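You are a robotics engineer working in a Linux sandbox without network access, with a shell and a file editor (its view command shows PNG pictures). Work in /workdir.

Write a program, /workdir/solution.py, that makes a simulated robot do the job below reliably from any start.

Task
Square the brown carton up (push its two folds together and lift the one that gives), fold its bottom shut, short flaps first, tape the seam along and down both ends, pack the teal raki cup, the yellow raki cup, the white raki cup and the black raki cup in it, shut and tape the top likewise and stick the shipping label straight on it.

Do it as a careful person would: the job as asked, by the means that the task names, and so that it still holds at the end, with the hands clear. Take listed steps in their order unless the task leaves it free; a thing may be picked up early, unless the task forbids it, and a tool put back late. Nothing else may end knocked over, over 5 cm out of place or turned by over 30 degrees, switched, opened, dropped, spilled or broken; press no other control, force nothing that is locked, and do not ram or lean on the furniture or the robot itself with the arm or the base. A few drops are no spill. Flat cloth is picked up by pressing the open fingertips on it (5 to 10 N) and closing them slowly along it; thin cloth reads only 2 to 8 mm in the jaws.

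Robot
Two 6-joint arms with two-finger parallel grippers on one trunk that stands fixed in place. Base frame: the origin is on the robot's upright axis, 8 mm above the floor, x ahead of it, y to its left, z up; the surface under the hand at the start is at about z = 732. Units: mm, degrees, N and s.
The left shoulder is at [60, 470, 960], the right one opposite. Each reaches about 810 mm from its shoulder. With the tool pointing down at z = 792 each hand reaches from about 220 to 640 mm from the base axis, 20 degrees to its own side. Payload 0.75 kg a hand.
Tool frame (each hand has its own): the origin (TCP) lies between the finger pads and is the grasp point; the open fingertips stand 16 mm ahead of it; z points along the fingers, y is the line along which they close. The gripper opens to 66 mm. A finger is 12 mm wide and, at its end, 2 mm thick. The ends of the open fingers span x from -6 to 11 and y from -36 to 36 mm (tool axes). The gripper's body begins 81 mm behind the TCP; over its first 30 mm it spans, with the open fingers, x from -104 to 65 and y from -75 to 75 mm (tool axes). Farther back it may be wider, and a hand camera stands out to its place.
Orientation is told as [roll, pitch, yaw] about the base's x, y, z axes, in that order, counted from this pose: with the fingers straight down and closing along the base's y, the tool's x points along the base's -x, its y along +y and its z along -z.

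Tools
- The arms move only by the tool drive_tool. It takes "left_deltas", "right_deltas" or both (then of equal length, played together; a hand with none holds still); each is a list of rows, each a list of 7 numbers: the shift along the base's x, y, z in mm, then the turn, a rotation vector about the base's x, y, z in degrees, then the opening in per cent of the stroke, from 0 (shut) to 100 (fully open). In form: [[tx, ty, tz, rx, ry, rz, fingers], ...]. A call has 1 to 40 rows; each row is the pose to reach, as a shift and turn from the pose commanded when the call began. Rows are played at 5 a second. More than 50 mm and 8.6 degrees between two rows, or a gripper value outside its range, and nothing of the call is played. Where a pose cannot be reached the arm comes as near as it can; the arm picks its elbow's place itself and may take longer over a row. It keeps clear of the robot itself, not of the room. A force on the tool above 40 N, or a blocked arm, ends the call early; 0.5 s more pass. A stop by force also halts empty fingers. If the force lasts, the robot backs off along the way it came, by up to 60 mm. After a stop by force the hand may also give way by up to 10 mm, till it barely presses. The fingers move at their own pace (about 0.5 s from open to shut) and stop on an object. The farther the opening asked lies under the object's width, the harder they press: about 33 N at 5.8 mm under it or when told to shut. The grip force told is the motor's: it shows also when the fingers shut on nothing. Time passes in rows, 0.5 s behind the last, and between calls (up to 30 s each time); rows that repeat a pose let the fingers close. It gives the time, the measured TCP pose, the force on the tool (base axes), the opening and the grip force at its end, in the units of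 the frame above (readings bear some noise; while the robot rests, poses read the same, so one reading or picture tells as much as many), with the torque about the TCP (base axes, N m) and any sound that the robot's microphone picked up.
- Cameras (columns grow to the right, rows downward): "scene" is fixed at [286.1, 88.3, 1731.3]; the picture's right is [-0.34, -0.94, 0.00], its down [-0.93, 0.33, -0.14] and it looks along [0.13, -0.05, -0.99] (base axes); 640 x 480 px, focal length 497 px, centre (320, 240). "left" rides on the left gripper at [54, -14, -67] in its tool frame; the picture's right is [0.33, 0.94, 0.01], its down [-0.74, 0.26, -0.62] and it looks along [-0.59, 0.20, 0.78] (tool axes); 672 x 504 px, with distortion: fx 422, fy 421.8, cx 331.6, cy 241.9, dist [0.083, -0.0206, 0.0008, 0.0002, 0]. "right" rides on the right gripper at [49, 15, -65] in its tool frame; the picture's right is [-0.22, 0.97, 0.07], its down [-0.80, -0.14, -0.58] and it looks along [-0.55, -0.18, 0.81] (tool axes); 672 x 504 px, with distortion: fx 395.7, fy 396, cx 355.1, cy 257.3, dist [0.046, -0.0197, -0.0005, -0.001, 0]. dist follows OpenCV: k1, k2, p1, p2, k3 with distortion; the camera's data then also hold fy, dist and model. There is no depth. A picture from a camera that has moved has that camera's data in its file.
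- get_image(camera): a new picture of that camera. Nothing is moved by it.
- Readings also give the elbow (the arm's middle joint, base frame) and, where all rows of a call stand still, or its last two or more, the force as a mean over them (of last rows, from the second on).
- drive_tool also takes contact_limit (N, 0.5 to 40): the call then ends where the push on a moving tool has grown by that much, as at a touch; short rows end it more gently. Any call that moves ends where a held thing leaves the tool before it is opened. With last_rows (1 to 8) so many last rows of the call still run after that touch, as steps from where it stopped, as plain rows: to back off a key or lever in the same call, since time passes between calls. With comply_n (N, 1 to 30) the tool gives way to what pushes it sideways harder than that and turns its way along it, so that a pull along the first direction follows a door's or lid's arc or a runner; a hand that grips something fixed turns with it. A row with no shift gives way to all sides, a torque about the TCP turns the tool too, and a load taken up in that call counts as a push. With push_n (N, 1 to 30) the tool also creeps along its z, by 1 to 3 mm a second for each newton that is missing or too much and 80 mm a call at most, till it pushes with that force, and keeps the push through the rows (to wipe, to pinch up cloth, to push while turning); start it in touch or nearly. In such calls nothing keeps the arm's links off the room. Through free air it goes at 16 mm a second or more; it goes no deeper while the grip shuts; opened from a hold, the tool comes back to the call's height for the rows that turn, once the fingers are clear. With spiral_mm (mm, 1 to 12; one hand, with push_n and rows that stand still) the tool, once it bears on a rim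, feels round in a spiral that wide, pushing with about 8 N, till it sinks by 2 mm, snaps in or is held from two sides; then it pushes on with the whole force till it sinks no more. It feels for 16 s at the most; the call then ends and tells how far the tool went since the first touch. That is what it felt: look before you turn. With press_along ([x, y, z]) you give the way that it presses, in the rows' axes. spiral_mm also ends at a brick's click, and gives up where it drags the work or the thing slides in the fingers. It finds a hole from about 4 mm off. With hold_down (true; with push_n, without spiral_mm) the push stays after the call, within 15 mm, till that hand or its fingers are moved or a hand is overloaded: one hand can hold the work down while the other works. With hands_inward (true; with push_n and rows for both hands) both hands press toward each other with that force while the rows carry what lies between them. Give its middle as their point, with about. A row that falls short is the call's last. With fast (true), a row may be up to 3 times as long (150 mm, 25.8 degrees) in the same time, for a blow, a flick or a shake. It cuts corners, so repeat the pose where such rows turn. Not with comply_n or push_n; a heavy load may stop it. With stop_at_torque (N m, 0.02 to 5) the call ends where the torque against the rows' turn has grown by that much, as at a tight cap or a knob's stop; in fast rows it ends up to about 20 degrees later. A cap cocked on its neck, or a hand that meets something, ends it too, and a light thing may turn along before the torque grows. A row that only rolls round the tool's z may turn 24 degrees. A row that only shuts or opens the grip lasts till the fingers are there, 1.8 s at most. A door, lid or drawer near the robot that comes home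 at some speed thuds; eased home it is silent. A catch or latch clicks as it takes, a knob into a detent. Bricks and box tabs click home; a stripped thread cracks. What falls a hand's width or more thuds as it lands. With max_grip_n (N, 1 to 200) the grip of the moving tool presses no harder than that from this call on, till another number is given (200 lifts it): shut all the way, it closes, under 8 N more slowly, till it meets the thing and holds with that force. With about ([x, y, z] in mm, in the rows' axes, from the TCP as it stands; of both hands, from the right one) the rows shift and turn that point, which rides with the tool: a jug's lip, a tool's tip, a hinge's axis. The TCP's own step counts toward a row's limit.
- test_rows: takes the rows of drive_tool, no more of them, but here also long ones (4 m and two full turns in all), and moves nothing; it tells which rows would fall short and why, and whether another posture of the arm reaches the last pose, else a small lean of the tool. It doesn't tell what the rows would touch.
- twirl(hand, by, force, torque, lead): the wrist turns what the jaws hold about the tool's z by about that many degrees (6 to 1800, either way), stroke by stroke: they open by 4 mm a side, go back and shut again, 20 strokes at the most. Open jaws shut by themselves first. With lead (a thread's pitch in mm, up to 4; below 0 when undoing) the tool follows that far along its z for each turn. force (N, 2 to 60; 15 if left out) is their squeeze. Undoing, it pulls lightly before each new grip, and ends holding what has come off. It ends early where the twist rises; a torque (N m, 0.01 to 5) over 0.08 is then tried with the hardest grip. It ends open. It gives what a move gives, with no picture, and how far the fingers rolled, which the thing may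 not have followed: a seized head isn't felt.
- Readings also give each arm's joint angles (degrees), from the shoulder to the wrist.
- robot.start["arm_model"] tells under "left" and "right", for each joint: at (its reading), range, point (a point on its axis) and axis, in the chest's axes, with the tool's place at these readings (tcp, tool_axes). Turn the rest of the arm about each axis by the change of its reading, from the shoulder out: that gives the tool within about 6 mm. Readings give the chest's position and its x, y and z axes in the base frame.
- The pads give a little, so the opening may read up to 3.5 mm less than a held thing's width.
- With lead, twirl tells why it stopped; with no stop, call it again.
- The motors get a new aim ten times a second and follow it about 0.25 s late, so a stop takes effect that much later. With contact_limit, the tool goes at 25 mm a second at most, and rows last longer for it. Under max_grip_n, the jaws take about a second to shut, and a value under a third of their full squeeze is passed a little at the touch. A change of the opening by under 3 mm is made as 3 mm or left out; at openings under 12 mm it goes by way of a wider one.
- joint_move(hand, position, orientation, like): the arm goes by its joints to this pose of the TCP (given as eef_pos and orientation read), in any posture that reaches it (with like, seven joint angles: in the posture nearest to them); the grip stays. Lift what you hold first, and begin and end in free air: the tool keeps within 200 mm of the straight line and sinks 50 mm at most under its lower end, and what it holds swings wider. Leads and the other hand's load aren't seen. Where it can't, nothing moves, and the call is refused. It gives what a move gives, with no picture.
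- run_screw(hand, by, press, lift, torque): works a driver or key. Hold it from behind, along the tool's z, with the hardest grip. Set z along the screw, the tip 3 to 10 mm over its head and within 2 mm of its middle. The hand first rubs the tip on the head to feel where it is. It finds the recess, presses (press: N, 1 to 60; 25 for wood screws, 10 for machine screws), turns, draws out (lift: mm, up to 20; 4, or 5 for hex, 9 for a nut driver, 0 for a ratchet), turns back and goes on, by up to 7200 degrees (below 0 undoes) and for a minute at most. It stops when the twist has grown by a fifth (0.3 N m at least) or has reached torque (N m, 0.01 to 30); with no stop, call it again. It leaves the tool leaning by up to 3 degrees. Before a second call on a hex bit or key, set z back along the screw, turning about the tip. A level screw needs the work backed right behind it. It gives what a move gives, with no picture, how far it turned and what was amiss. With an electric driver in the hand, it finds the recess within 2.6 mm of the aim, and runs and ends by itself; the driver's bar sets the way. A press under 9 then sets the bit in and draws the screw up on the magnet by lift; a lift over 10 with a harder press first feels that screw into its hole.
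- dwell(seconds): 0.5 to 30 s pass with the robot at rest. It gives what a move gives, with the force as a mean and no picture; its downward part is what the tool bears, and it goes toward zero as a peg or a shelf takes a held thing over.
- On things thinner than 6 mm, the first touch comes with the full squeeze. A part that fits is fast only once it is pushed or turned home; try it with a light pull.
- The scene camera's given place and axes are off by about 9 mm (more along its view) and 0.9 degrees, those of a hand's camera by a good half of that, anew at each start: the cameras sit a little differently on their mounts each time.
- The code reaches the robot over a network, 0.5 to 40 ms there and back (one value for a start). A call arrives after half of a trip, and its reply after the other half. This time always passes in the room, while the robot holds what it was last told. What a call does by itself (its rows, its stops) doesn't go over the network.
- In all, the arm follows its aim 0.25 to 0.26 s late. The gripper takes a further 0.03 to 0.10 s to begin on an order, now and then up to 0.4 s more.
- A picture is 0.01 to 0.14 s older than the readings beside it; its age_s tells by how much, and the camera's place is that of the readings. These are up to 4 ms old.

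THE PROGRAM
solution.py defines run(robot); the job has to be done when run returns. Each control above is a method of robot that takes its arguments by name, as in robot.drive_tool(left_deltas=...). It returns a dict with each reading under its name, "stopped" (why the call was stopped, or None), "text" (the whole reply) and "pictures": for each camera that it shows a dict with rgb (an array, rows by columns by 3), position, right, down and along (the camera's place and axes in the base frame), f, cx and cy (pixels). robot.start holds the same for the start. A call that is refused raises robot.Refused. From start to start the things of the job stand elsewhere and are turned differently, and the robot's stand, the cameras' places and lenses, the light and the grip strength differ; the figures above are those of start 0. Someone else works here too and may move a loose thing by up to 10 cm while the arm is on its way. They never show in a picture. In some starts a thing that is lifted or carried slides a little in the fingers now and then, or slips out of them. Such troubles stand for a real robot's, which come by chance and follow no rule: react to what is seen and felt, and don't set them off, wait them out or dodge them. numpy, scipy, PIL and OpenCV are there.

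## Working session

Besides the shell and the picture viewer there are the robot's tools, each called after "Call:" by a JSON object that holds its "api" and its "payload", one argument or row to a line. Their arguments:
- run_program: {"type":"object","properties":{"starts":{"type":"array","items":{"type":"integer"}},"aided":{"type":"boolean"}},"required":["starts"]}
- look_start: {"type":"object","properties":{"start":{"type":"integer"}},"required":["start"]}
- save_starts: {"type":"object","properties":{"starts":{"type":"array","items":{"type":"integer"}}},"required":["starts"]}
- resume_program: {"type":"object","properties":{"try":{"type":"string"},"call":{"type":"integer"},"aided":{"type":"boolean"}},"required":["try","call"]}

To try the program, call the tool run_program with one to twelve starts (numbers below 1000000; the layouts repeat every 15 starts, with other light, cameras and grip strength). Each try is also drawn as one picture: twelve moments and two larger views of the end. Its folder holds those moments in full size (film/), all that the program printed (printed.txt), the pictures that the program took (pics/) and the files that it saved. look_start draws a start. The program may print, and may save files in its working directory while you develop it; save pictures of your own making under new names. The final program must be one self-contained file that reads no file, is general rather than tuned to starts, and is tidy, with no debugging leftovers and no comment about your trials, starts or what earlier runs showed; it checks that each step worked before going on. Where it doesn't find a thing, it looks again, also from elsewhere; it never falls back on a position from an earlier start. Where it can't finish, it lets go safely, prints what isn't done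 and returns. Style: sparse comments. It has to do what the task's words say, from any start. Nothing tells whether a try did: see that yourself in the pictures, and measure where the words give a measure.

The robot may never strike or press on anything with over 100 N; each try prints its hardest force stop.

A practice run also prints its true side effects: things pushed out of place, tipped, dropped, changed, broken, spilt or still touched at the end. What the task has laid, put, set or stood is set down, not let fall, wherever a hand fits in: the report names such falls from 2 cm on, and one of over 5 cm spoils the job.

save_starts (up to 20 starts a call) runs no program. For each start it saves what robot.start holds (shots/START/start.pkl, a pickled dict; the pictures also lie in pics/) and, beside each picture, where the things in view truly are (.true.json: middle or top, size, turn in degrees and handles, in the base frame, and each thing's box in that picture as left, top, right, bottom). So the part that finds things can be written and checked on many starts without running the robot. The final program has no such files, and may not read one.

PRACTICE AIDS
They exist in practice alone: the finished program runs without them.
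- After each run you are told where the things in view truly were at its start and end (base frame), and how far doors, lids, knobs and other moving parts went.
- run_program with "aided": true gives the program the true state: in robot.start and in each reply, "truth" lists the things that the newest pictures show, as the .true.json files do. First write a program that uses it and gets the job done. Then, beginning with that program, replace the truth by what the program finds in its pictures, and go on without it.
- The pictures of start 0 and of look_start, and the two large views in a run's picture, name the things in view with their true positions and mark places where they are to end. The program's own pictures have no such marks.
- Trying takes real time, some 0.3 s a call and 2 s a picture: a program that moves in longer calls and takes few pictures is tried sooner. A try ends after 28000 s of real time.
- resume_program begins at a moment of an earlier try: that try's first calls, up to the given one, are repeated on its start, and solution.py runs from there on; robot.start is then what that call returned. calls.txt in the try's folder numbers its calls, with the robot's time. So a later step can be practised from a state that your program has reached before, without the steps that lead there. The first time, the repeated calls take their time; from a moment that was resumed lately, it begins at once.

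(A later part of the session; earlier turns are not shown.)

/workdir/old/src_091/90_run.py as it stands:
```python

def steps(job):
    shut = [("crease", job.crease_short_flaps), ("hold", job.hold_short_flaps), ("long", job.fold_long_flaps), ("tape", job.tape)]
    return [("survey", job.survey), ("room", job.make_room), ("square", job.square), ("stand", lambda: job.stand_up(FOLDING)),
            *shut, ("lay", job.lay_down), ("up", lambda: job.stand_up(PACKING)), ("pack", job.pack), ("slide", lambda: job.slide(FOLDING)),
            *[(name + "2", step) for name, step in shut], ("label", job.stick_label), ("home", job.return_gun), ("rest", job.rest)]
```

```bash
cd /workdir && wc -l src/* solution.py && diff solution.py finals/v1.py && echo same
```

```text
   151 src/10_geometry.py
   151 src/20_arm.py
   239 src/25_motion.py
    60 src/30_camera.py
    88 src/35_calibration.py
    57 src/40_carton.py
    97 src/45_vision.py
   253 src/50_things.py
   124 src/60_holds.py
   199 src/70_bench.py
   758 src/80_job.py
    24 src/90_run.py
  2193 solution.py
  4394 total
same
```

```bash
cd /workdir && cat src/80_job.py
```

```text
# ----------------------------------------------------------------- the job

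# Where on the table both arms can do each kind of work (x, y, heading); taping: the bottom, the top.
FOLDING, PACKING, TAPING = (385, 70, -100), (350, -5, -105), ((392, 78, -135), (419, 77, -133))
LYING = (420, 70, -112)
QUARTERS = ((-1, 1), (1, 1), (-1, -1), (1, -1))
FLAT_EDGE = rectangle(-95, -117, 235, 117, 6)[::4]
ON_CARTON = ("carton", "table", "arm")


def raising(lying, spot, slant):
    """The poses of a hand that comes to the lying carton's flap (three), bends it up and stands the carton on the spot."""
    start, angles = place(*origin(lying.pose)[:2], spot[2, 3], heading(lying.pose)), np.linspace(90, 0, 7)
    way = tipping(start, spot, angles, lying.foot, np.interp(angles, [0, 20, 45, 80], [20, 25, 15, 0]))
    way = lip_pinch(lying.but(pose=way), slant, np.minimum(55 - angles, 0))
    return np.r_[shift(0, 0, vec(25, -7, 3)) @ lip_pinch(lying, slant, 0, 35, vec(60, 45, 0)),
                 way, shift(0, 0, -16) @ way[-1:]]


def down_to(spots, tilt=0):
    """The ways of a cup down to spots on the table."""
    return [shift(0, 0, vec(56, 13, 2)) @ tumbled(*spot, yaw, tilt) for spot in spots for yaw in range(0, 360, 30)]


def cup_holds(cup, grip):
    """The ways of a hand down to that grip, in the cup's frame; a standing cup can be taken from any side."""
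    up = cup[2, :3]
    return {yaw: shift(np.outer([60, 0], up)) @ turn(2, yaw) @ grip for yaw in range(0, 360, 20 if abs(up[2]) > 0.5 else 360)}


def sliding(carton, goal, side, slant):
    """The poses of a hand that comes to the standing carton's flap (three) and slides the carton to the goal."""
    way = lip_pinch(carton.but(pose=between(carton.pose, goal, 6)), slant, carton.folds[side], side=side)
    return np.r_[lip_pinch(carton, slant, carton.folds[side], 0, vec(70, 45, 0), side), way]


class Job(Bench):
    def attempt(self, step, *details):
        """Does a step; after a mishap it lets go, looks how things are now and takes the step up from there."""
        for tries in range(6):
            try:
                if tries and self.carton:
                    self.take_stock()
                return step(*details)
            except (Failed, self.robot.Refused) as failure:
                retried(self, failure)  # DEV
                self.let_go()
                if tries == 5:
                    raise

    def let_go(self):
        """Puts down what the hands still hold and takes them clear."""
        for arm in self.arms:
            if arm.held and arm.held != "label" and arm.width < 1.5:
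                self.lost.append(arm.held)
                self.things[arm.held] = shift(*origin(arm.pose)[:2], self.table)
                arm.hold(None)
            with suppress(Failed, self.robot.Refused):
                self.back_off(arm)
        for arm in self.arms[::-1]:
            with suppress(Failed, self.robot.Refused):
                if arm.held == "gun":
                    self.lay_gun(self.things["gun"])
                elif arm.held in CUPS:
                    self.set_cup(arm, self.cup_way(arm, down_to(self.free_spots(arm.held, arm), tilt_of(self.things[arm.held]))))
                if not arm.held:
                    self.rest(arm)

    def take_stock(self):
        self.see_carton()
        while self.lost:
            name = self.lost[-1]
            over_carton = self.carton.sealed and norm((self.things[name] - self.carton.pose)[:2, 3]) < 180
            if not (name in CUPS and over_carton and self.spot_packed(name)):
                self.seek(name)
            self.lost.pop()

    def station(self, spot):
        return place(spot[0], spot[1], self.table, spot[2])

    def stations(self):
        return [box(self.station(PACKING), [-115, -95, 0], [115, 95, 100]),
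                *[box(self.station(spot), [-210, -110, 0], [130, 130, 100]) for spot in (FOLDING, *TAPING)]]

    def flat_at(self, spots):
        return place(spots[..., 0], spots[..., 1], self.table, spots[..., 2])

    def flat_spot(self):
        return np.r_[origin(self.carton.base)[:2], wrap(heading(self.carton.base) + 110) - 110]

    def slid(self, base, shear):
        """While it opens, the carton is pushed on to where the right hand can reach over it."""
        excess = np.clip(norm((origin(base) - self.right.shoulder)[:2]) - 680, 0, 150)
        return base @ shift(np.interp(shear, [26, 72], [0, excess]), 0, 0)

    def squaring(self, base, shear=FLAT):
        """The outermost poses of the left and of the right hand while they open the carton."""
        half, end = self.slid(base, 42), self.slid(base, 90)
        return ([left_fold(base, 12, 70), left_fold(base, 12), left_fold(end), left_fold(end, 20, 25)],
                [right_fold(base, shear, gap=15, up=70), right_fold(base, shear, gap=15), right_fold(half, 42, 30),
                 right_fold(end, 90, 35, 10), right_fold(end, 145, 42, 10)])

    def squaring_ease(self, spot):
        """How easily the flat carton can be opened and stood up from there."""
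        base, loose = self.flat_at(spot), ON_CARTON + CUPS + ("gun",)
        swept = [corners(Carton.lying(self.slid(base, shear), shear).panels()) for shear in (18, 50, 72)]
        ease = gap_to(self.obstacles(loose), np.r_[at(base, FLAT_EDGE), np.reshape(swept, (-1, 3))]).min() - 5
        works = list(zip(self.arms, self.squaring(base), (0, STROKE)))
        works += [(self.left, raising(Carton.lying(self.slid(base, 90), 90), self.station(FOLDING), 35), 30)]
        for arm, poses, opening in works:
            if ease > 0:
                ease = min(ease, self.rate(arm, poses, opening, loose)[0])
        return min(ease, 10)

    def squaring_spot(self):
        here = self.flat_spot()
        spots = grid(np.arange(380, 481, 15), np.arange(80, 341, 20), np.arange(-130, -87, 6)).reshape(-1, 3)
        rated = []
        for spot in np.vstack([here, spots]):
            cramped = gap_to(self.room["gun"], at(self.flat_at(spot), rectangle(-260, -65, -95, 65, 30))).min() < 0
            effort = norm((spot - here) * [1, 1, 2])
            rated.append((self.squaring_ease(spot) - 3 * cramped - 3 * (effort > 0) - effort / 100, spot))
        self.robot.log('squaring', here, rated[0][0], max(rated, key=lambda r: r[0]))  # DEV
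        return max(rated, key=lambda r: r[0])[1]

    def flat_way(self, goal, ignore):
        """Spots by which the flat carton gets to the goal."""
        here = self.flat_spot()
        detours = here + (goal - here) * self.random.uniform(0, 1, (400, 3)) + self.random.normal(0, [45, 45, 0], (400, 3))
        boxes = self.obstacles(ON_CARTON + ignore)
        for wanted in (25, 15, 5):
            nodes = route(here, goal, detours, vec(1, 1, 2.5),
                          lambda spots: gap_to(boxes, at(self.flat_at(spots), FLAT_EDGE)).min(-1), wanted)
            if nodes is not None:
                return np.vstack([here] + [np.linspace(a, b, int(norm((b - a) * [1, 1, 2.5]) / 15) + 2)[1:]
                                           for a, b in zip(nodes, nodes[1:])])
        raise Failed("the flat carton is hemmed in")

    def make_room(self):
        goal = self.squaring_spot()
        way = self.flat_at(self.flat_way(goal, CUPS + ("gun",)))
        busy = [box(base, [-105, -127, 0], [245, 127, 100]) for base in way]
        busy += [box(way[-1], [-250, -60, 0], [340, 60, 100]), *self.stations()]
        for name in sorted(CUPS, key=lambda name: self.things[name][1, 3]):
            cup = self.things[name]
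            if tilt_of(cup) or gap_to(busy, origin(cup)) < CUP_RADIUS or not self.packable(cup, CUPS):
                self.park_cup(name, busy)
        self.park_gun(busy)
        self.drag(goal)

    # The cups

    def packable(self, foot, ignore):
        holds = foot @ turn(2, np.arange(0, 360, 60))[:, None] @ shift(0, 0, vec(0, 90)) @ cup_pinch(1, 15)
        return any(self.rate(arm, poses, 30, ON_CARTON + ignore, (0,))[0] > 12 for poses in holds for arm in self.arms)

    def free_spots(self, name, arm, busy=(), count=2):
        """Spots near a cup where it is out of the way and can be taken again."""
        spots = level(self.table, (430, 80), (170, 540), 20).reshape(-1, 3)
        spots = spots[norm((spots - arm.shoulder)[:, :2]) < 600]
        worth = self.spare(spots + 25 * Z, busy, (name,)).clip(None, 60) - 0.08 * norm(spots - origin(self.things[name]))
        chosen = []
        for spot in spots[np.argsort(-worth)]:
            if all(norm(spot - other) > 15 * count for other in chosen) and self.packable(shift(spot), (name,)):
                chosen.append(spot)
                if len(chosen) == count:
                    break
        return chosen

    def park_cup(self, name, busy):
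        self.right_cup(name)
        arm = self.nearest_arm(origin(self.things[name]))
        ways = down_to(self.free_spots(name, arm, busy))
        self.take_cup(name, [(arm, cup_pinch(1, tilt), ways) for tilt in (15, 25, 35)])
        self.set_cup(arm, self.cup_way(arm, ways))

    def right_cup(self, name):
        """Stands a fallen cup up, by a quarter turn at a time; one that points the wrong way is laid anew first."""
        for _ in range(6):
            if not tilt_of(self.things[name]):
                return
            arms = sorted(self.arms, key=lambda arm: arm is not self.nearest_arm(origin(self.things[name])))
            plans = []
            for plan in itertools.chain(*[self.turnings(name, arm) for arm in arms]):
                plans.append(plan)
                if self.cup_ease(name, *plan) > 3:
                    break
            arm, ways = self.take_cup(name, plans, STROKE)
            self.set_cup(arm, self.cup_way(arm, ways))
            self.seek(name)
        raise Failed(f"the {name} cup does not stand up")

    def turnings(self, name, arm):
        """Plans for take_cup that bring a fallen cup nearer to standing, the best first."""
        spots, lies = self.free_spots(name, arm, count=5), tilt_of(self.things[name]) == 90
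        if lies:
            yield from [(arm, grip, down_to(spots)) for grip in CUP_RIGHTING]
        ways = [way for way in down_to(spots, 90)
                if any(self.rate(arm, way @ grip, STROKE, (name, "arm"), (0,))[0] > 6 for grip in CUP_RIGHTING)]
        for spin, slant, roll in itertools.product((0, 22, -22), (90, 110, 70, 125, 55, 135) if lies else (135,), (0, 180)):
            yield arm, cup_clasp(slant, roll, spin), ways

    def cup_ease(self, name, arm, grip, ways, opening=STROKE):
        picks = [self.things[name] @ poses for poses in cup_holds(self.things[name], grip).values()]
        ease = 8
        for choices in (picks, [way @ grip for way in ways]):
            if ease > -2:
                ease = min(ease, max([self.rate(arm, poses, opening, (name, "arm"), (0,))[0] for poses in choices], default=-99))
        return ease

    def take_cup(self, name, plans, opening=30):
        """Lifts a cup by the easiest of the plans (arm, grip, ways down to its new place); returns its arm and ways."""
        arm, grip, ways = max(plans, key=lambda plan: self.cup_ease(name, *plan, opening))
        self.rest(self.other(arm))
        yaw = self.approach(name, arm, cup_holds(self.things[name], grip), opening)
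        pose = self.things[name] @ turn(2, yaw) @ grip
        self.move(arm.to([shift(0, 0, 30) @ pose, pose]), step=6)
        self.grasp(arm, name + " cup", opening - 28, opening - 10, 22)
        arm.hold(name, grip, CUP_SHAPE)
        del self.room[name]
        self.move(arm.to(shift(0, 0, 40) @ pose), step=8)
        return arm, ways

    def cup_way(self, arm, ways):
        return ways[self.reach(arm, {k: way @ arm.grip for k, way in enumerate(ways)}, 0, ("table", "carton"), (0,), 4)]

    def set_cup(self, arm, way):
        name, poses = arm.held, way @ arm.grip
        self.move(arm.to(poses[1:-1]), step=10)
        self.move(arm.to(poses[-1]), step=3)
        if arm.width < 1.5:
            raise Failed(f"the {name} cup has slipped")
        arm.hold(None)
        self.put(name, way[-1] if tilt_of(way[-1]) else shift(origin(way[-1])))
        self.open(arm, min(arm.width + 18, STROKE))
        self.move(arm.to(poses[-2::-1]), step=10)

    def berth(self, u, w):
        """The roomiest place for a cup in one quarter of the carton."""
        places = grid(u * np.arange(22, 41, 3), w * np.arange(21, 37, 3)).reshape(-1, 2)
        return max(places, key=lambda place: min(self.elbow_room(place), 58) - 0.1 * norm(place - [34 * u, 30 * w]))

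    def pack(self, name):
        self.set_up(PACKING)
        if name in self.berths:
            return
        self.right_cup(name)
        berth = max((self.berth(*quarter) for quarter in QUARTERS), key=lambda berth: min(self.elbow_room(berth), 55))
        grip = cup_pinch(np.sign(berth.prod()), 15)
        arm, _ = self.take_cup(name, [(arm, grip, down_into(self.carton, berth)) for arm in self.arms[::-1]])
        self.set_cup(arm, self.close_in(lambda carton: self.cup_way(arm, down_into(carton, berth)), [arm]))
        seen = self.spot(name, [self.picture(arm)], level(self.table + 2 * CARD, origin(self.things[name])[:2], (60, 60)), 15)
        del self.room[name]
        self.robot.log('packed', berth, cuplog(self, name, self.carton.pose))  # DEV
        if seen:
            self.berths[name] = at(inv(self.carton.pose), origin(self.things[name]))
        elif not self.spot_packed(name):
            self.lost.append(name)
            raise Failed(f"the {name} cup is not in the carton")

    # The tape gun

    def gun_ease(self, pose):
        return self.rate(self.left, pose @ GUN_HOLDS[TAPING_PITCH], 50, ("gun", "arm"), (0,))[0]

    def park_gun(self, busy):
        """Sees to it that the gun lies out of the way, and so that it can be taken for taping."""
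        here = self.things["gun"]
        if (gap_to(busy, at(here, GUN_SHAPE[:, :3])) > GUN_SHAPE[:, 3]).all() and self.gun_ease(here) > 2:
            return
        spots = grid(np.arange(280, 461, 20), np.arange(300, 641, 20), [self.table + GUN_LIES], np.arange(-30, 61, 10))
        poses = place(*spots.reshape(-1, 4).T)
        spare = (self.spare(at(poses, GUN_SHAPE[3:, :3]), busy, ("gun",)) - GUN_SHAPE[3:, 3]).min(1)
        spare = np.minimum(spare, gap_to(busy, at(poses, [-50, 0, 0])) - 18)
        worth = spare.clip(None, 20) - 0.05 * np.array([distance(pose, here) for pose in poses])
        for pose in poses[np.argsort(-worth)]:
            if self.gun_ease(pose) > 9:
                self.take_gun()
                return self.lay_gun(pose)
        raise Failed("there is no room for the tape gun")

    def take_gun(self, pitches=tuple(GUN_HOLDS)):
        arm = self.left
        pitch = self.approach("gun", arm, {pitch: GUN_HOLDS[pitch] for pitch in pitches}, 50)
        grip = self.things["gun"] @ GUN_HOLDS[pitch][1]
        self.move(arm.to([shift(0, 0, 45) @ grip, grip]), step=8)
        self.grasp(arm, "tape gun", 17, 26)
        del self.room["gun"]
< truncated lines 289-471 >
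... = tipping(here, self.station(LYING), np.linspace(180, 90, 7), carton.foot, 0)
            way = carton.but(pose=np.r_[way[[0, 0, 0]], shift(0, 0, 15) @ way, way[[-1, -1]]])
            gaps = np.r_[25, 8, np.zeros(9), 20]
            holds = {left: {around: clasp(way, around, gaps) for around in (10, -10, 30, 50, 70)},
                     right: {a: pivot(way, *a, gaps) for a in itertools.product((45, 35), (30, 40, 50))}}
            return way, {arm: options[self.reach(arm, options, 50 * (arm is left), ("carton", "arm"))]
                         for arm, options in holds.items()}

        left, right = self.arms
        way, ways = self.close_in(plan, self.arms)
        self.put_carton(way.but(pose=way.pose[-1]), self.carton)
        self.move(*[arm.to(ways[arm][1:3]) for arm in self.arms], step=5)
        self.move(*[arm.to(ways[arm][2:-1], push=-6 * arm.sign * way.pose[2:-1, :3, 0]) for arm in self.arms], step=6)
        self.move(*[arm.to(ways[arm][-2:]) for arm in self.arms], step=5)
        self.see_carton()

    def turn_over(self):
        if not self.carton.sealed:
            STATE['top'] = True  # DEV
            self.put_carton(Carton(self.carton.pose @ turn(0, 180), 90, sealed=True))
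        self.set_up(PACKING)

    def shut(self):
        if self.carton.folds[FRONT] < 30:
            self.set_up(FOLDING)
            self.crease_short_flaps()
            self.hold_short_flaps()
        if self.carton.folds[BACK] < 30:
            self.fold_long_flaps()
        if self.carton.folds[BACK] < 30:
            raise Failed("the flaps do not stay folded")

    def crease_short_flaps(self):
        def plan(carton):
            for arm, side in hands:
                poses = [shift(0, 0, 60) @ short_push(carton, side, 0, 10)]
                self.reach(arm, poses + [short_push(carton, side, fold) for fold in (0, 45, 102)], 22, ("carton", "arm"), (0,))

        def bend(folds, force=0, gap=0):
            shapes = [(carton.but(shear=np.interp(fold, [10, 35], [carton.shear, 90])), fold) for fold in folds]
            self.move(*[arm.to([short_push(shape, side, fold, gap) for shape, fold in shapes],
                               push=[-force * min(1, fold / 40) * shape.flap(side, fold)[:3, 2] for shape, fold in shapes])
                        for arm, side in hands], step=5)

        hands = list(zip(self.arms, (LEFT, RIGHT)))
        self.close_in(plan, self.arms)
        carton = self.carton
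        self.put_carton(carton.but(shear=89, folds=CREASED), carton)
        bend([0], gap=7)
        for folds in ([0, 15, 30, 45, 60, 75, 90, 102], [80, 102]):
            bend(folds, 3)
            bend([80, 55])
        bend([50], gap=15)
        self.see_carton()
        if self.carton.folds[LEFT] < 30:
            raise Failed("the short flaps do not bend")

    def hold_short_flaps(self):
        """Ends with the left hand on both of them."""
        def plan(carton):
            spans = [short_span(carton, fold) for fold in (56, 70, 85, 100)]
            holds = [short_hold(carton, fold) for fold in (56, 70, 85, 96)]
            self.reach(right, [short_hold(carton, 56, 15)] + holds, 60, ("carton", "arm"))
            self.reach(left, [shift(-40 * carton.pose[:3, 0]) @ short_span(carton, 56, 30)] + spans, STROKE, ("carton", "arm"))
            return carton, spans, holds

        left, right = self.arms
        carton, spans, holds = self.close_in(plan, self.arms)
        self.move(right.to(holds, push=-4 * Z), step=4)
        self.move(left.to(short_span(carton, 56, 8)), step=8)
        self.move(left.to(spans, push=-2 * Z), step=4)
        self.move(left.to(spans[-1], push=-10 * Z))
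        self.move(right.to(shift(along(carton.pose, [60, 0, 40])) @ right.target), step=10)
        rep(self, 'span')  # DEV
        self.put_carton(carton.but(folds=(0, 100, 0, 100)), carton)

    def fold_long_flaps(self):
        """Folds them over the short flaps, and by them turns the carton to where it is taped."""
        def take(arm, folds):
            side, fold = sides[arm], carton.folds[sides[arm]]
            folds = np.maximum(folds, fold)
            slants[arm] = self.reach(arm, {slant: np.r_[
                long_pinch(carton, side, fold, slant, vec(70, 0)), long_pinch(carton, side, folds, slant),
                long_pinch(turning, side, 44, slant), long_pinch(turned, side, ends[arm], slant)]
                for slant in (55, 48, 42, 62, 35)}, 30, ("carton", "arm"))
            self.move(arm.to(long_pinch(carton, side, fold, slants[arm])), step=7)
            self.grasp(arm, "long flap", 1.2, 6)
            bend(arm, carton, folds)

        def leg(arm, shape, folds):
            poses = long_pinch(shape, sides[arm], np.array(folds), slants[arm])
            twist = -np.clip(6 * np.array(folds), 0, 200)[..., None] * shape.wall(sides[arm])[..., :3, 0]
            return arm.to(poses, push=np.c_[np.tile(-2 * Z, (len(poses), 1)), twist])

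        def bend(arm, shape, folds):
            self.move(leg(arm, shape, folds), step=6)

        def release(arm, fold):
            self.move(arm.to(arm.target))
            self.open(arm, 20)
            self.move(arm.to(long_pinch(turned, sides[arm], fold, slants[arm], 70)), step=10)

        left, right = self.arms
        carton, turned = self.carton, self.standing(TAPING[self.carton.sealed])
        turning = carton.but(pose=shift(0, 0, vec(5, 5, 5, 5, 5, 0)) @ between(carton.pose, turned.pose, 6))
        sides, slants = {left: BACK, right: FRONT}, {}
        ends = {left: vec(47, 52), right: vec(60, 75, 88)}
        take(right, [10, 20, 30, 38])
        if left.push.any():
            self.move(left.to(shift(0, 0, 100) @ left.target), step=6)
            self.move(left.to(shift(along(carton.pose, [-80, 0, 40])) @ left.target))
        self.put_carton(*[shape.but(folds=folds) for folds in (HALF_SHUT, CREASED) for shape in (carton, turned)])
        take(left, [10, 20, 32, 44])
        self.move(*[leg(arm, turning, [44] * 6) for arm in self.arms], step=7)
        rep(self, 'turned')  # DEV
        bend(right, turned, [*ends[right], 65, 42])
        release(right, 42)
        bend(left, turned, ends[left])
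        self.put_carton(*[turned.but(shear=90, folds=folds) for folds in (SHUT, HALF_SHUT, CREASED)])
        seam = seam_of(turned)
        self.reach(right, [press(seam, -40, 5, h, 0, 55) for h in (85, 0)], STROKE, ("carton", "arm"))
        self.move(right.to(press(seam, -40, 5, 36, 0, 55), push=-4 * Z), step=5)
        release(left, 52)
        self.press_shut(seam, -40, 0, 55)
        self.move(right.to(press(seam, -40, 0, 70, 0, 55)), step=6)
        self.see_carton()

    def press_shut(self, seam, s, stagger, pitch):
        """The right hand comes down on both long flaps, then draws its fingertips straight toward the seam."""
        for across, force in ((61, 10), (52, 11), (43, 13), (35, 15), (28, 18)):
            pose = press(seam, s, 0, 0, atan2(stagger, across), pitch)
            self.move(self.right.to(pose, norm([stagger, across]), -force * Z), step=5)
        rep(self, 'pressed', self.right)  # DEV

    def present_gun(self):
        """Brings the gun to the carton and sees how it sits in the hand."""
        left, right = self.arms
        self.rest(right)
        self.park_gun(self.stations())
        self.take_gun([TAPING_PITCH])
        seam = seam_of(self.carton)
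        self.reach(left, gun_on(seam, *np.r_[TAPE_READY[:1], TAPE_ON[:4]].T[:3]) @ left.grip, 0, ("carton", "arm"), (0,), 4)
        gun = at(left.target @ inv(left.grip), [150, 0, -29])
        views = [self.look(right, gun, along(seam, eye)) for eye in ([210, -210, 60], [40, -280, 80])]
        grip, fit = find_grip(self.picture(left), views, left.pose)
        self.robot.log('grip', gfmt(grip), round(fit, 2), self.robot.truth and gfmt(true_grip(self)))  # DEV
        if fit < 1.1:
            raise Failed("the tape gun sits badly in the hand")
        self.carry_gun(grip)
        self.move(left.to(shift(60 * seam[:3, 1]) @ left.target), step=8)

    def taping_grip(self, seam):
        """The grip on the gun, canted about the roller as little as brings its whole way within reach."""
        way = gun_on(seam, *np.vstack([TAPE_READY, TAPE_UP, TAPE_ON, TAPE_OFF]).T[:3])
        grips = shift(ROLLER) @ turn(1, vec(0, 2.5, -2.5, 5, -5)) @ shift(-ROLLER) @ self.left.grip
        eases = [min(self.rate(self.left, way @ grip, 0, ("carton", "arm"), (0,))[0], 5) for grip in grips]
        self.robot.log('cant', np.array(eases))  # DEV
        if max(eases) < -2:
            raise Failed("the seam is out of reach")
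        return grips[np.argmax(eases)]

    def tape(self):
        def done():
            return self.carton.folds[BACK] > 80 and taped(self.views, self.carton)

        if self.carton.folds[BACK] < 80:
            self.set_up(TAPING[self.carton.sealed])
        if not done():
            self.present_gun()
            self.see_carton()
            self.lay_tape(seam_of(self.carton))
            self.lay_gun(self.things["gun"])
            self.see_carton()
        STATE['red'] = []; taped(self.views, self.carton); self.robot.log('red', STATE['red'])  # DEV
        if not done():
            raise Failed("the tape does not lie all along the seam")

    def lay_tape(self, seam):
        """Rolls it up one end, along the seam and down the other end, while the right hand holds the flaps; cuts it."""
        def roll(*way, step=3):
            s, h, lean, forward, up = np.vstack(way).T
            poses, force = gun_on(seam, s, h, lean) @ grip, along(seam, vec(forward, 0, up))
            twist = np.cross(at(seam, vec(s, 0, h)) - origin(poses), force)
            self.move(left.to(poses, push=np.c_[force, twist]), step=step)
            rollerlog(self, f'{s[-1]} {h[-1]} {lean[-1]}', at(inv(seam) @ left.pose @ inv(grip), ROLLER))  # DEV
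            return self.heard

        left, right = self.arms
        grip = self.taping_grip(seam)
        self.reach(right, press(seam, 42, 0, vec(85, 0), 23, 44), STROKE, ("carton", "arm"), (0,))
        self.press_shut(seam, 42, 26, 44)
        roll(TAPE_READY, step=8)
        give = 0
        for h in (-40, *range(-40, -17, 3)):
            sticks = "rip" in roll([give - 110, h, -29, 4.5, 0])
            # What the gun gives in the grip is missing from the push.
            give = np.clip(at(inv(seam) @ left.pose @ inv(grip), ROLLER)[0] + 106, 0, 16)
            if sticks:
                break
        else:
            raise Failed("the tape does not stick")
        self.put_carton(*[self.carton.but(folds=folds) for folds in (SHUT, TAPED)])
        self.guesses.reverse()  # DEV
        roll(TAPE_UP[:2] + [give, 0, 0, 0, 0], TAPE_UP[2:])
        self.move(right.to([press(seam, 48, 0, 25, 42, 44), press(seam, 30, -56, 35, 48, 40)]), step=8)
        self.move(right.to(press(seam, -10, -48, 20, 55, 35), 0), step=12)
        self.move(right.to(press(seam, -10, -48, 0, 55, 35), push=-18 * Z), step=5)
        rep(self, 'side', right)  # DEV
        roll(TAPE_ON, step=4)
        end = next((h for h in range(-28, -40, -3) if roll([110, h, 66, -4, -1])), -40)
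        for lean in range(60, 19, -5):
            if "snap" in roll([110, end - 1, lean, -3, 0]):
                break
        roll(TAPE_OFF, step=6)
        self.move(right.to(press(seam, -10, -48, 70, 55, 35)), step=6)

    # The label

    def take_label(self):
        arm, (s, h) = self.right, LABEL_PEEL.T
        self.rest(self.left)
        holds = {(pitch, askew): label_pinch(s, 0, h, pitch, askew) for askew in (0, 15, 25) for pitch in (20, 27, 34)}
        hold = holds[self.approach("label", arm, holds, 24, (0, 180))]
        way = self.things["label"] @ hold
        self.move(arm.to(way[1:3]), step=5)
        self.open(arm, 0, max_grip_n=200)
        self.move(arm.to(way[3:]), step=5)
        arm.hold("label", balls=LABEL_SHAPE)
        lablog(self, 'peeled')  # DEV

    def stick_label(self):
        def plan(carton):
            spots = {aside: seam_of(carton) @ shift(0, aside, 0) for aside in (-26, 26)}
            spot = spots[self.reach(right, {k: spot @ straight for k, spot in spots.items()}, 0, ("carton", "arm"), step=4)]
            self.face(left, origin(spot) + 60 * Z, along(spot, [30, 0, 240]))
            return spot

        left, right = self.arms
        s, h, pitch = LABEL_LAY.T
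        straight = label_pinch(s, 0, h, pitch, 0)
        if not right.held:
            self.take_label()
        spot = self.close_in(plan, [left])
        roll = 180 * (right.pose[:3, 0] @ (spot @ straight[0])[:3, 0] < 0)
        (slid, aside, askew), fit = find_pinch(self.picture(left), right.pose @ turn(2, roll))
        lablog(self, f'over {slid:.1f} {aside:.1f} {askew:.1f} fit {fit:.2f}', spot)  # DEV
        if fit < 0.3:
            right.hold(None)
            raise Failed("the label is not in the hand")
        way = spot @ label_pinch(s + slid, aside, h, pitch, askew)
        self.reach(right, way, 0, ("carton", "arm"), step=4)
        self.move(right.to(way[:-2]), step=4)
        self.dab_label(spot, [(25, 0)])
        self.open(right, 8)
        right.hold(None)
        self.blind = [(point, 32) for point in at(spot, grid([-35, 0, 35], [-18, 18], [0]).reshape(-1, 3))]
        self.move(right.to(way[-2:]), step=4)
        self.move(left.to(shift(0, 0, 50) @ left.target), step=6)

    def dab_label(self, label, points):
        """Presses on the points in turn, and stays on the last."""
        s, aside, h = np.vstack([(*points[0], 50), *[(*point, h) for point in points for h in (12, 0, 12)]]).T
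        ways = {pitch: label @ pointing(vec(s, aside, h + 6 * cos(pitch)), -90, pitch) for pitch in (72, 60)}
        way = ways[self.reach(self.left, ways, 0, ("carton", "arm"))]
        for k in range(2, len(way), 3):
            self.move(self.left.to(way[k - 2:k]), step=8)
            self.move(self.left.to(way[k], push=-5 * Z), step=3)

    def see_label(self):
        """The label's pose on the carton; it has to lie straight and within the top."""
        self.see_carton()
        for view in self.views:
            view.unmask()
        top = seam_of(self.carton)
        label, fit = find_label(self.views, level(top[2, 3], origin(top)[:2], (130, 130)))
        label = inv(top) @ label
        crooked = wrap(heading(label), 180)
        self.robot.log('label', origin(label), round(crooked, 1), round(fit, 2)); lablog(self, 'true', top)  # DEV
        overhang = np.abs(at(label, LABEL_OUTLINE[0])[:, :2]) - vec(LENGTH, WIDTH) / 2 - CARD
        if fit < 0.2 or abs(crooked) > 8 or overhang.max() > 0:
            raise Failed("the label does not lie straight on the carton")
        return top @ place(*origin(label), crooked)

    def smooth_label(self):
        self.rest(self.right)
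        self.dab_label(self.see_label(), [(0, 0), (42, 24), (42, -24), (-42, -24), (-42, 24)])
        self.move(self.left.to(shift(0, 0, 50) @ self.left.target), step=6)
        self.see_label()
```

```bash
cd /workdir && sed -n 285,475p src/80_job.py; cat src/90_run.py
```

```text
        grip = self.things["gun"] @ GUN_HOLDS[pitch][1]
        self.move(arm.to([shift(0, 0, 45) @ grip, grip]), step=8)
        self.grasp(arm, "tape gun", 17, 26)
        del self.room["gun"]
        self.carry_gun(gun_grip(45, 0, 40))
        self.move(arm.to(shift(0, 0, 2 * pitch + 10) @ grip), step=6)

    def carry_gun(self, grip):
        self.left.hold("gun", grip, GUN_SHAPE, 4, GUN_MIDDLE)

    def lay_gun(self, pose):
        arm = self.left
        ways = [shift(0, 0, vec(2 * (pitch - TAPING_PITCH), 1)) @ pose @ hold for pitch, hold in GUN_HOLDS.items()]
        touching = ("table", "carton", "leaflet")
        way = max(ways, key=lambda way: min(self.rate(arm, way, 0, touching, (0,))[0], 5))
        self.reach(arm, way, 0, touching, (0,), 4)
        for height in (20, 14, 8, 4, 0):
            self.move(arm.to(shift(0, 0, height) @ way[1]), step=4)
            if (arm.pose - arm.target)[2, 3] > 4:
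                break
        self.robot.log('laid', height, arm.force)  # DEV
        arm.hold(None)
        self.put("gun", pose)
        self.open(arm, 50)
        self.move(arm.to(way[0]), step=10)

    def return_gun(self):
        free = (gap_to(self.room["carton"], at(self.gun_home, GUN_SHAPE[:, :3])) > GUN_SHAPE[:, 3]).all()
        self.seek("gun")
        if free and distance(self.things["gun"], self.gun_home) > 30:
            self.take_gun()
            self.lay_gun(self.gun_home)

    # The carton

    def drag(self, goal):
        """Slides the flat carton to the goal under two fingertips."""
        dots = grid([-60, 0, 70, 140, 200], [-80, 0, 80], [9]).reshape(-1, 3)
        apart, lopsided = norm(dots[:, None] - dots), norm((dots[:, None] + dots) / 2 - dots.mean(0))
        for _ in range(8):
            if norm((self.flat_spot() - goal) * [1, 1, 2.5]) < (20 if self.squaring_ease(self.flat_spot()) > 2 else 4):
                return
            way = self.flat_at(self.flat_way(goal, ()))
            poses = {arm: dab(arm, np.swapaxes(at(way, dots), 0, 1)) for arm in self.arms}
            free, shapes = (apart > 150)[..., None], []
            for arm, axis in zip(self.arms, (1, 0)):
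                q = np.expand_dims(arm.ik(poses[arm], 1), axis)
                free = free & (arm.margin(q) > 4) & (self.clearance(arm, q, 0, ON_CARTON) > 8)
                shapes.append(arm.shape(q, 0))
            count = np.cumprod(free & (shape_gap(*shapes) > 20), 2).sum(2)
            pair = np.unravel_index((count + apart / 200 - lopsided / 40).argmax(), count.shape)
            self.robot.log('drag', self.flat_spot(), goal, dots[list(pair)].ravel(), count[pair], len(way))  # DEV
            if count[pair] < 2:
                break
            slides = {arm: poses[arm][k, :count[pair]] for arm, k in zip(self.arms, pair)}
            for arm, slide in slides.items():
                self.reach(arm, np.r_[shift(0, 0, 45) @ slide[:1], slide], 0, ON_CARTON)
            self.move(*[arm.to(shift(0, 0, 12) @ slide[0]) for arm, slide in slides.items()], step=10)
            self.move(*[arm.to(slide[0], push=-5 * Z) for arm, slide in slides.items()], step=3)
            self.move(*[arm.to(slide[1:], push=2 * unit(np.diff(at(slide, TIP), axis=0)) - 5 * Z)
                        for arm, slide in slides.items()], step=8)
            rep(self, 'dragged')  # DEV
            self.move(*[arm.to([arm.target, shift(0, 0, 45) @ arm.target]) for arm in self.arms], step=10)
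            self.put_carton(Carton.lying(way[count[pair] - 1], FLAT))
            self.see_carton()
        raise Failed("the flat carton does not go where it can be opened")

    def fingertips(self):
        """Where each hand's lower fingertip is."""
        return [min(at(arm.pose, TIP + np.outer([-1, 1], Y) * arm.width / 2), key=lambda tip: tip[2])
                for arm in self.arms]

    def squeeze(self, base, shear, force, up):
        """Pushes the folds together, the right one as high as it is at that shear. Tells how far apart they are."""
        push = force * along(base, [cos(0.42 * shear), 0, sin(0.42 * shear)])
        base = self.slid(base, shear)
        self.move(self.left.to(left_fold(base), push=push * [1, 1, 0] - 2 * Z * (shear < 30)),
                  self.right.to(right_fold(base, shear, np.interp(shear, [26, 56], [20, 35]), up=up), push=-push), step=3)
        return norm(np.subtract(*self.fingertips()))

    def crack(self, base, height):
        """Opens the flat carton a little. Returns the right hand's offset in height, or None if it does not give.

        It gives only to fingertips right on the lines of its folds, so their heights are taken from the table.
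        """
        left, right = self.arms
        self.move(left.to(left_fold(base, 18, 15)), right.to(right_fold(base, 0, up=12)), step=8)
        self.move(left.to(left_fold(base, 18, -2), push=-2 * Z), right.to(right_fold(base, 0, up=-7), push=-2 * Z), step=2)
        wanted = self.fingertips()[1][2] + height
        up, miss = wanted - base[2, 3] - 12, 0
        for _ in range(6):
            up += 0.85 * miss
            self.move(right.to(right_fold(base, FLAT, up=up)), step=2)
            miss = wanted - self.fingertips()[1][2]
            if miss < 0.4:
                break
        self.move(left.to(left_fold(base, up=-1), push=3 * base[:3, 0] - 2 * Z), step=2)
        flat = self.squeeze(base, FLAT, 5, up)
        if abs(flat - LENGTH - WIDTH) > 7:
            raise Failed("the fingertips missed the carton's folds")
        hardest = min(13, left.strength(base[:3, 0]), right.strength(base[:3, 0]))
        for shear, force in ((7, 8), (11, hardest - 1), (15, hardest), (20, 9), (26, 8)):
            span = self.squeeze(base, shear, force, up)
        self.robot.log('crack', np.r_[wanted - base[2, 3], miss, hardest, flat, flat - span], self.robot.box()[1])  # DEV
        if span < flat - 3.5:
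            return up
        self.squeeze(base, 10, 6, up)
        for force in (4, 0):
            self.squeeze(base @ shift(-9, 0, 0), 4, force, up)
        self.move(left.to(left_fold(base, 18, 2)), right.to(right_fold(base, 4, up=up)), step=3)
        return None

    def square(self):
        def plan(carton):
            for arm, poses, opening in zip(self.arms, self.squaring(carton.base, carton.shear), (0, STROKE)):
                self.reach(arm, poses, opening, ON_CARTON)

        left, right = self.arms
        if self.carton.shear == FLAT:
            self.make_room()
        self.close_in(plan, self.arms)
        base, high = self.carton.base @ shift(9, 0, 0), -3
        if self.carton.shear == FLAT:
            tries = (self.crack(base, height) for height in (7.9, 8.7, 7.1))
            high = next((high for high in tries if high is not None), None)
        if high is None:
            raise Failed("the flat carton does not give")
        self.guesses += [Carton.lying(self.slid(base, 60), shear) for shear in (25, 50, 80)]
        for shear, force in ((32, 7), (42, 5.5), (56, 4), (72, 3.5)):
            self.squeeze(base, max(shear, self.carton.shear), force if shear > self.carton.shear + 25 else 2, high)
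        base = self.slid(base, 90)
        for shear in (80, 88, 95):
            self.move(left.to(left_fold(base, up=shear - 73), push=2 * base[:3, 0]),
                      right.to(right_fold(base, shear, 35, 10, up=high), push=along(base, [-3, 0, -6])), step=5)
        self.move(left.to([left_fold(base, 25, 25), left_fold(base, 170, 170)]), step=12)
        arc = [right_fold(base, shear, 42, 10, up=high) for shear in np.linspace(95, 141, 6)]
        for _ in range(5):
            self.move(right.to(arc[1:], push=along(base, [-1, 0, -6])), step=7)
            self.move(right.to(arc[-2::-1], push=-4 * Z), step=7)
        self.move(right.to([right_fold(base, shear, 38, 10, up=high + up) for shear, up in ((90, 2), (84, 2), (82, 40))]), step=4)
        self.put_carton(Carton.lying(base, 89), *self.guesses)
        self.see_carton()

    def lead(self, ways, spot):
        """Takes the carton to the spot by an open long flap, along the easiest of ways(carton)."""
        def plan(carton):
            options = ways(carton)
            return options[self.reach(arm, options, 38, ("carton", "arm"))]

        arm = self.left
        self.rest(self.right)
        way = self.close_in(plan, [arm])
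        self.move(arm.to(way[1:3]), step=7)
        self.grasp(arm, "carton's flap", 1.2, 22)
        self.put_carton(self.standing(spot), self.carton)
        self.move(arm.to(way[3:-1]), step=7)
        self.move(arm.to(way[-1]), step=3)
        rep(self, 'down', arm)  # DEV
        self.open(arm, 24)
        self.move(arm.to(way[-1] @ shift(0, 0, -60)), step=10)
        self.see_carton()

    def standing(self, spot):
        return self.carton.but(pose=self.station(spot) @ shift(0, 0, self.carton.foot))

    def set_up(self, spot):
        """Has the carton stand square on the spot with its mouth up, however it is now."""
        for _ in range(6):
            mouth, goal = self.carton.pose[2, 2], self.standing(spot).pose
            if mouth < -0.5:
                self.lay_down()
            elif mouth < 0.5 and self.carton.shear < 75:
                self.square()
            elif mouth < 0.5:
                self.lead(lambda carton: {a: raising(carton, self.station(spot), a) for a in (30, 40, 15, 0)}, spot)
            elif distance(self.carton.pose, goal) > 40:
                holds = list(itertools.product((BACK, FRONT), (30, 15, 45, 58)))
                self.lead(lambda carton: {hold: sliding(carton, goal, *hold) for hold in holds}, spot)
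            else:
                return
        raise Failed("the carton does not stand where it should")

    def lay_down(self):
        """Tips the carton from its open flaps on to its side, between both hands."""
        def plan(carton):
            here = place(*origin(carton.pose)[:2], self.table, heading(carton.pose))
            way = tipping(here, self.station(LYING), np.linspace(180, 90, 7), carton.foot, 0)
            way = carton.but(pose=np.r_[way[[0, 0, 0]], shift(0, 0, 15) @ way, way[[-1, -1]]])
            gaps = np.r_[25, 8, np.zeros(9), 20]
            holds = {left: {around: clasp(way, around, gaps) for around in (10, -10, 30, 50, 70)},
                     right: {a: pivot(way, *a, gaps) for a in itertools.product((45, 35), (30, 40, 50))}}
def steps(job):
    return [("look over the table", job.survey),
            ("square the carton up", job.set_up, FOLDING),
            ("fold its bottom shut", job.shut),
            ("tape its bottom", job.tape),
            ("turn it over", job.turn_over),
            *[(f"pack the {name} cup", job.pack, name) for name in CUPS],
            ("fold its top shut", job.shut),
            ("tape its top", job.tape),
            ("stick the label on", job.stick_label),
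            ("smooth the label down", job.smooth_label),
            ("put the tape gun back", job.return_gun),
            ("take the hands away", job.rest)]


def run(robot):
    job = Job(robot)
    left = steps(job)
    try:
        while left:
            job.attempt(*left[0][1:])
            del left[0]
    except (Failed, robot.Refused) as failure:
        print(f"Stopped because {failure}. Not done:", ", ".join(step[0] for step in left))
```

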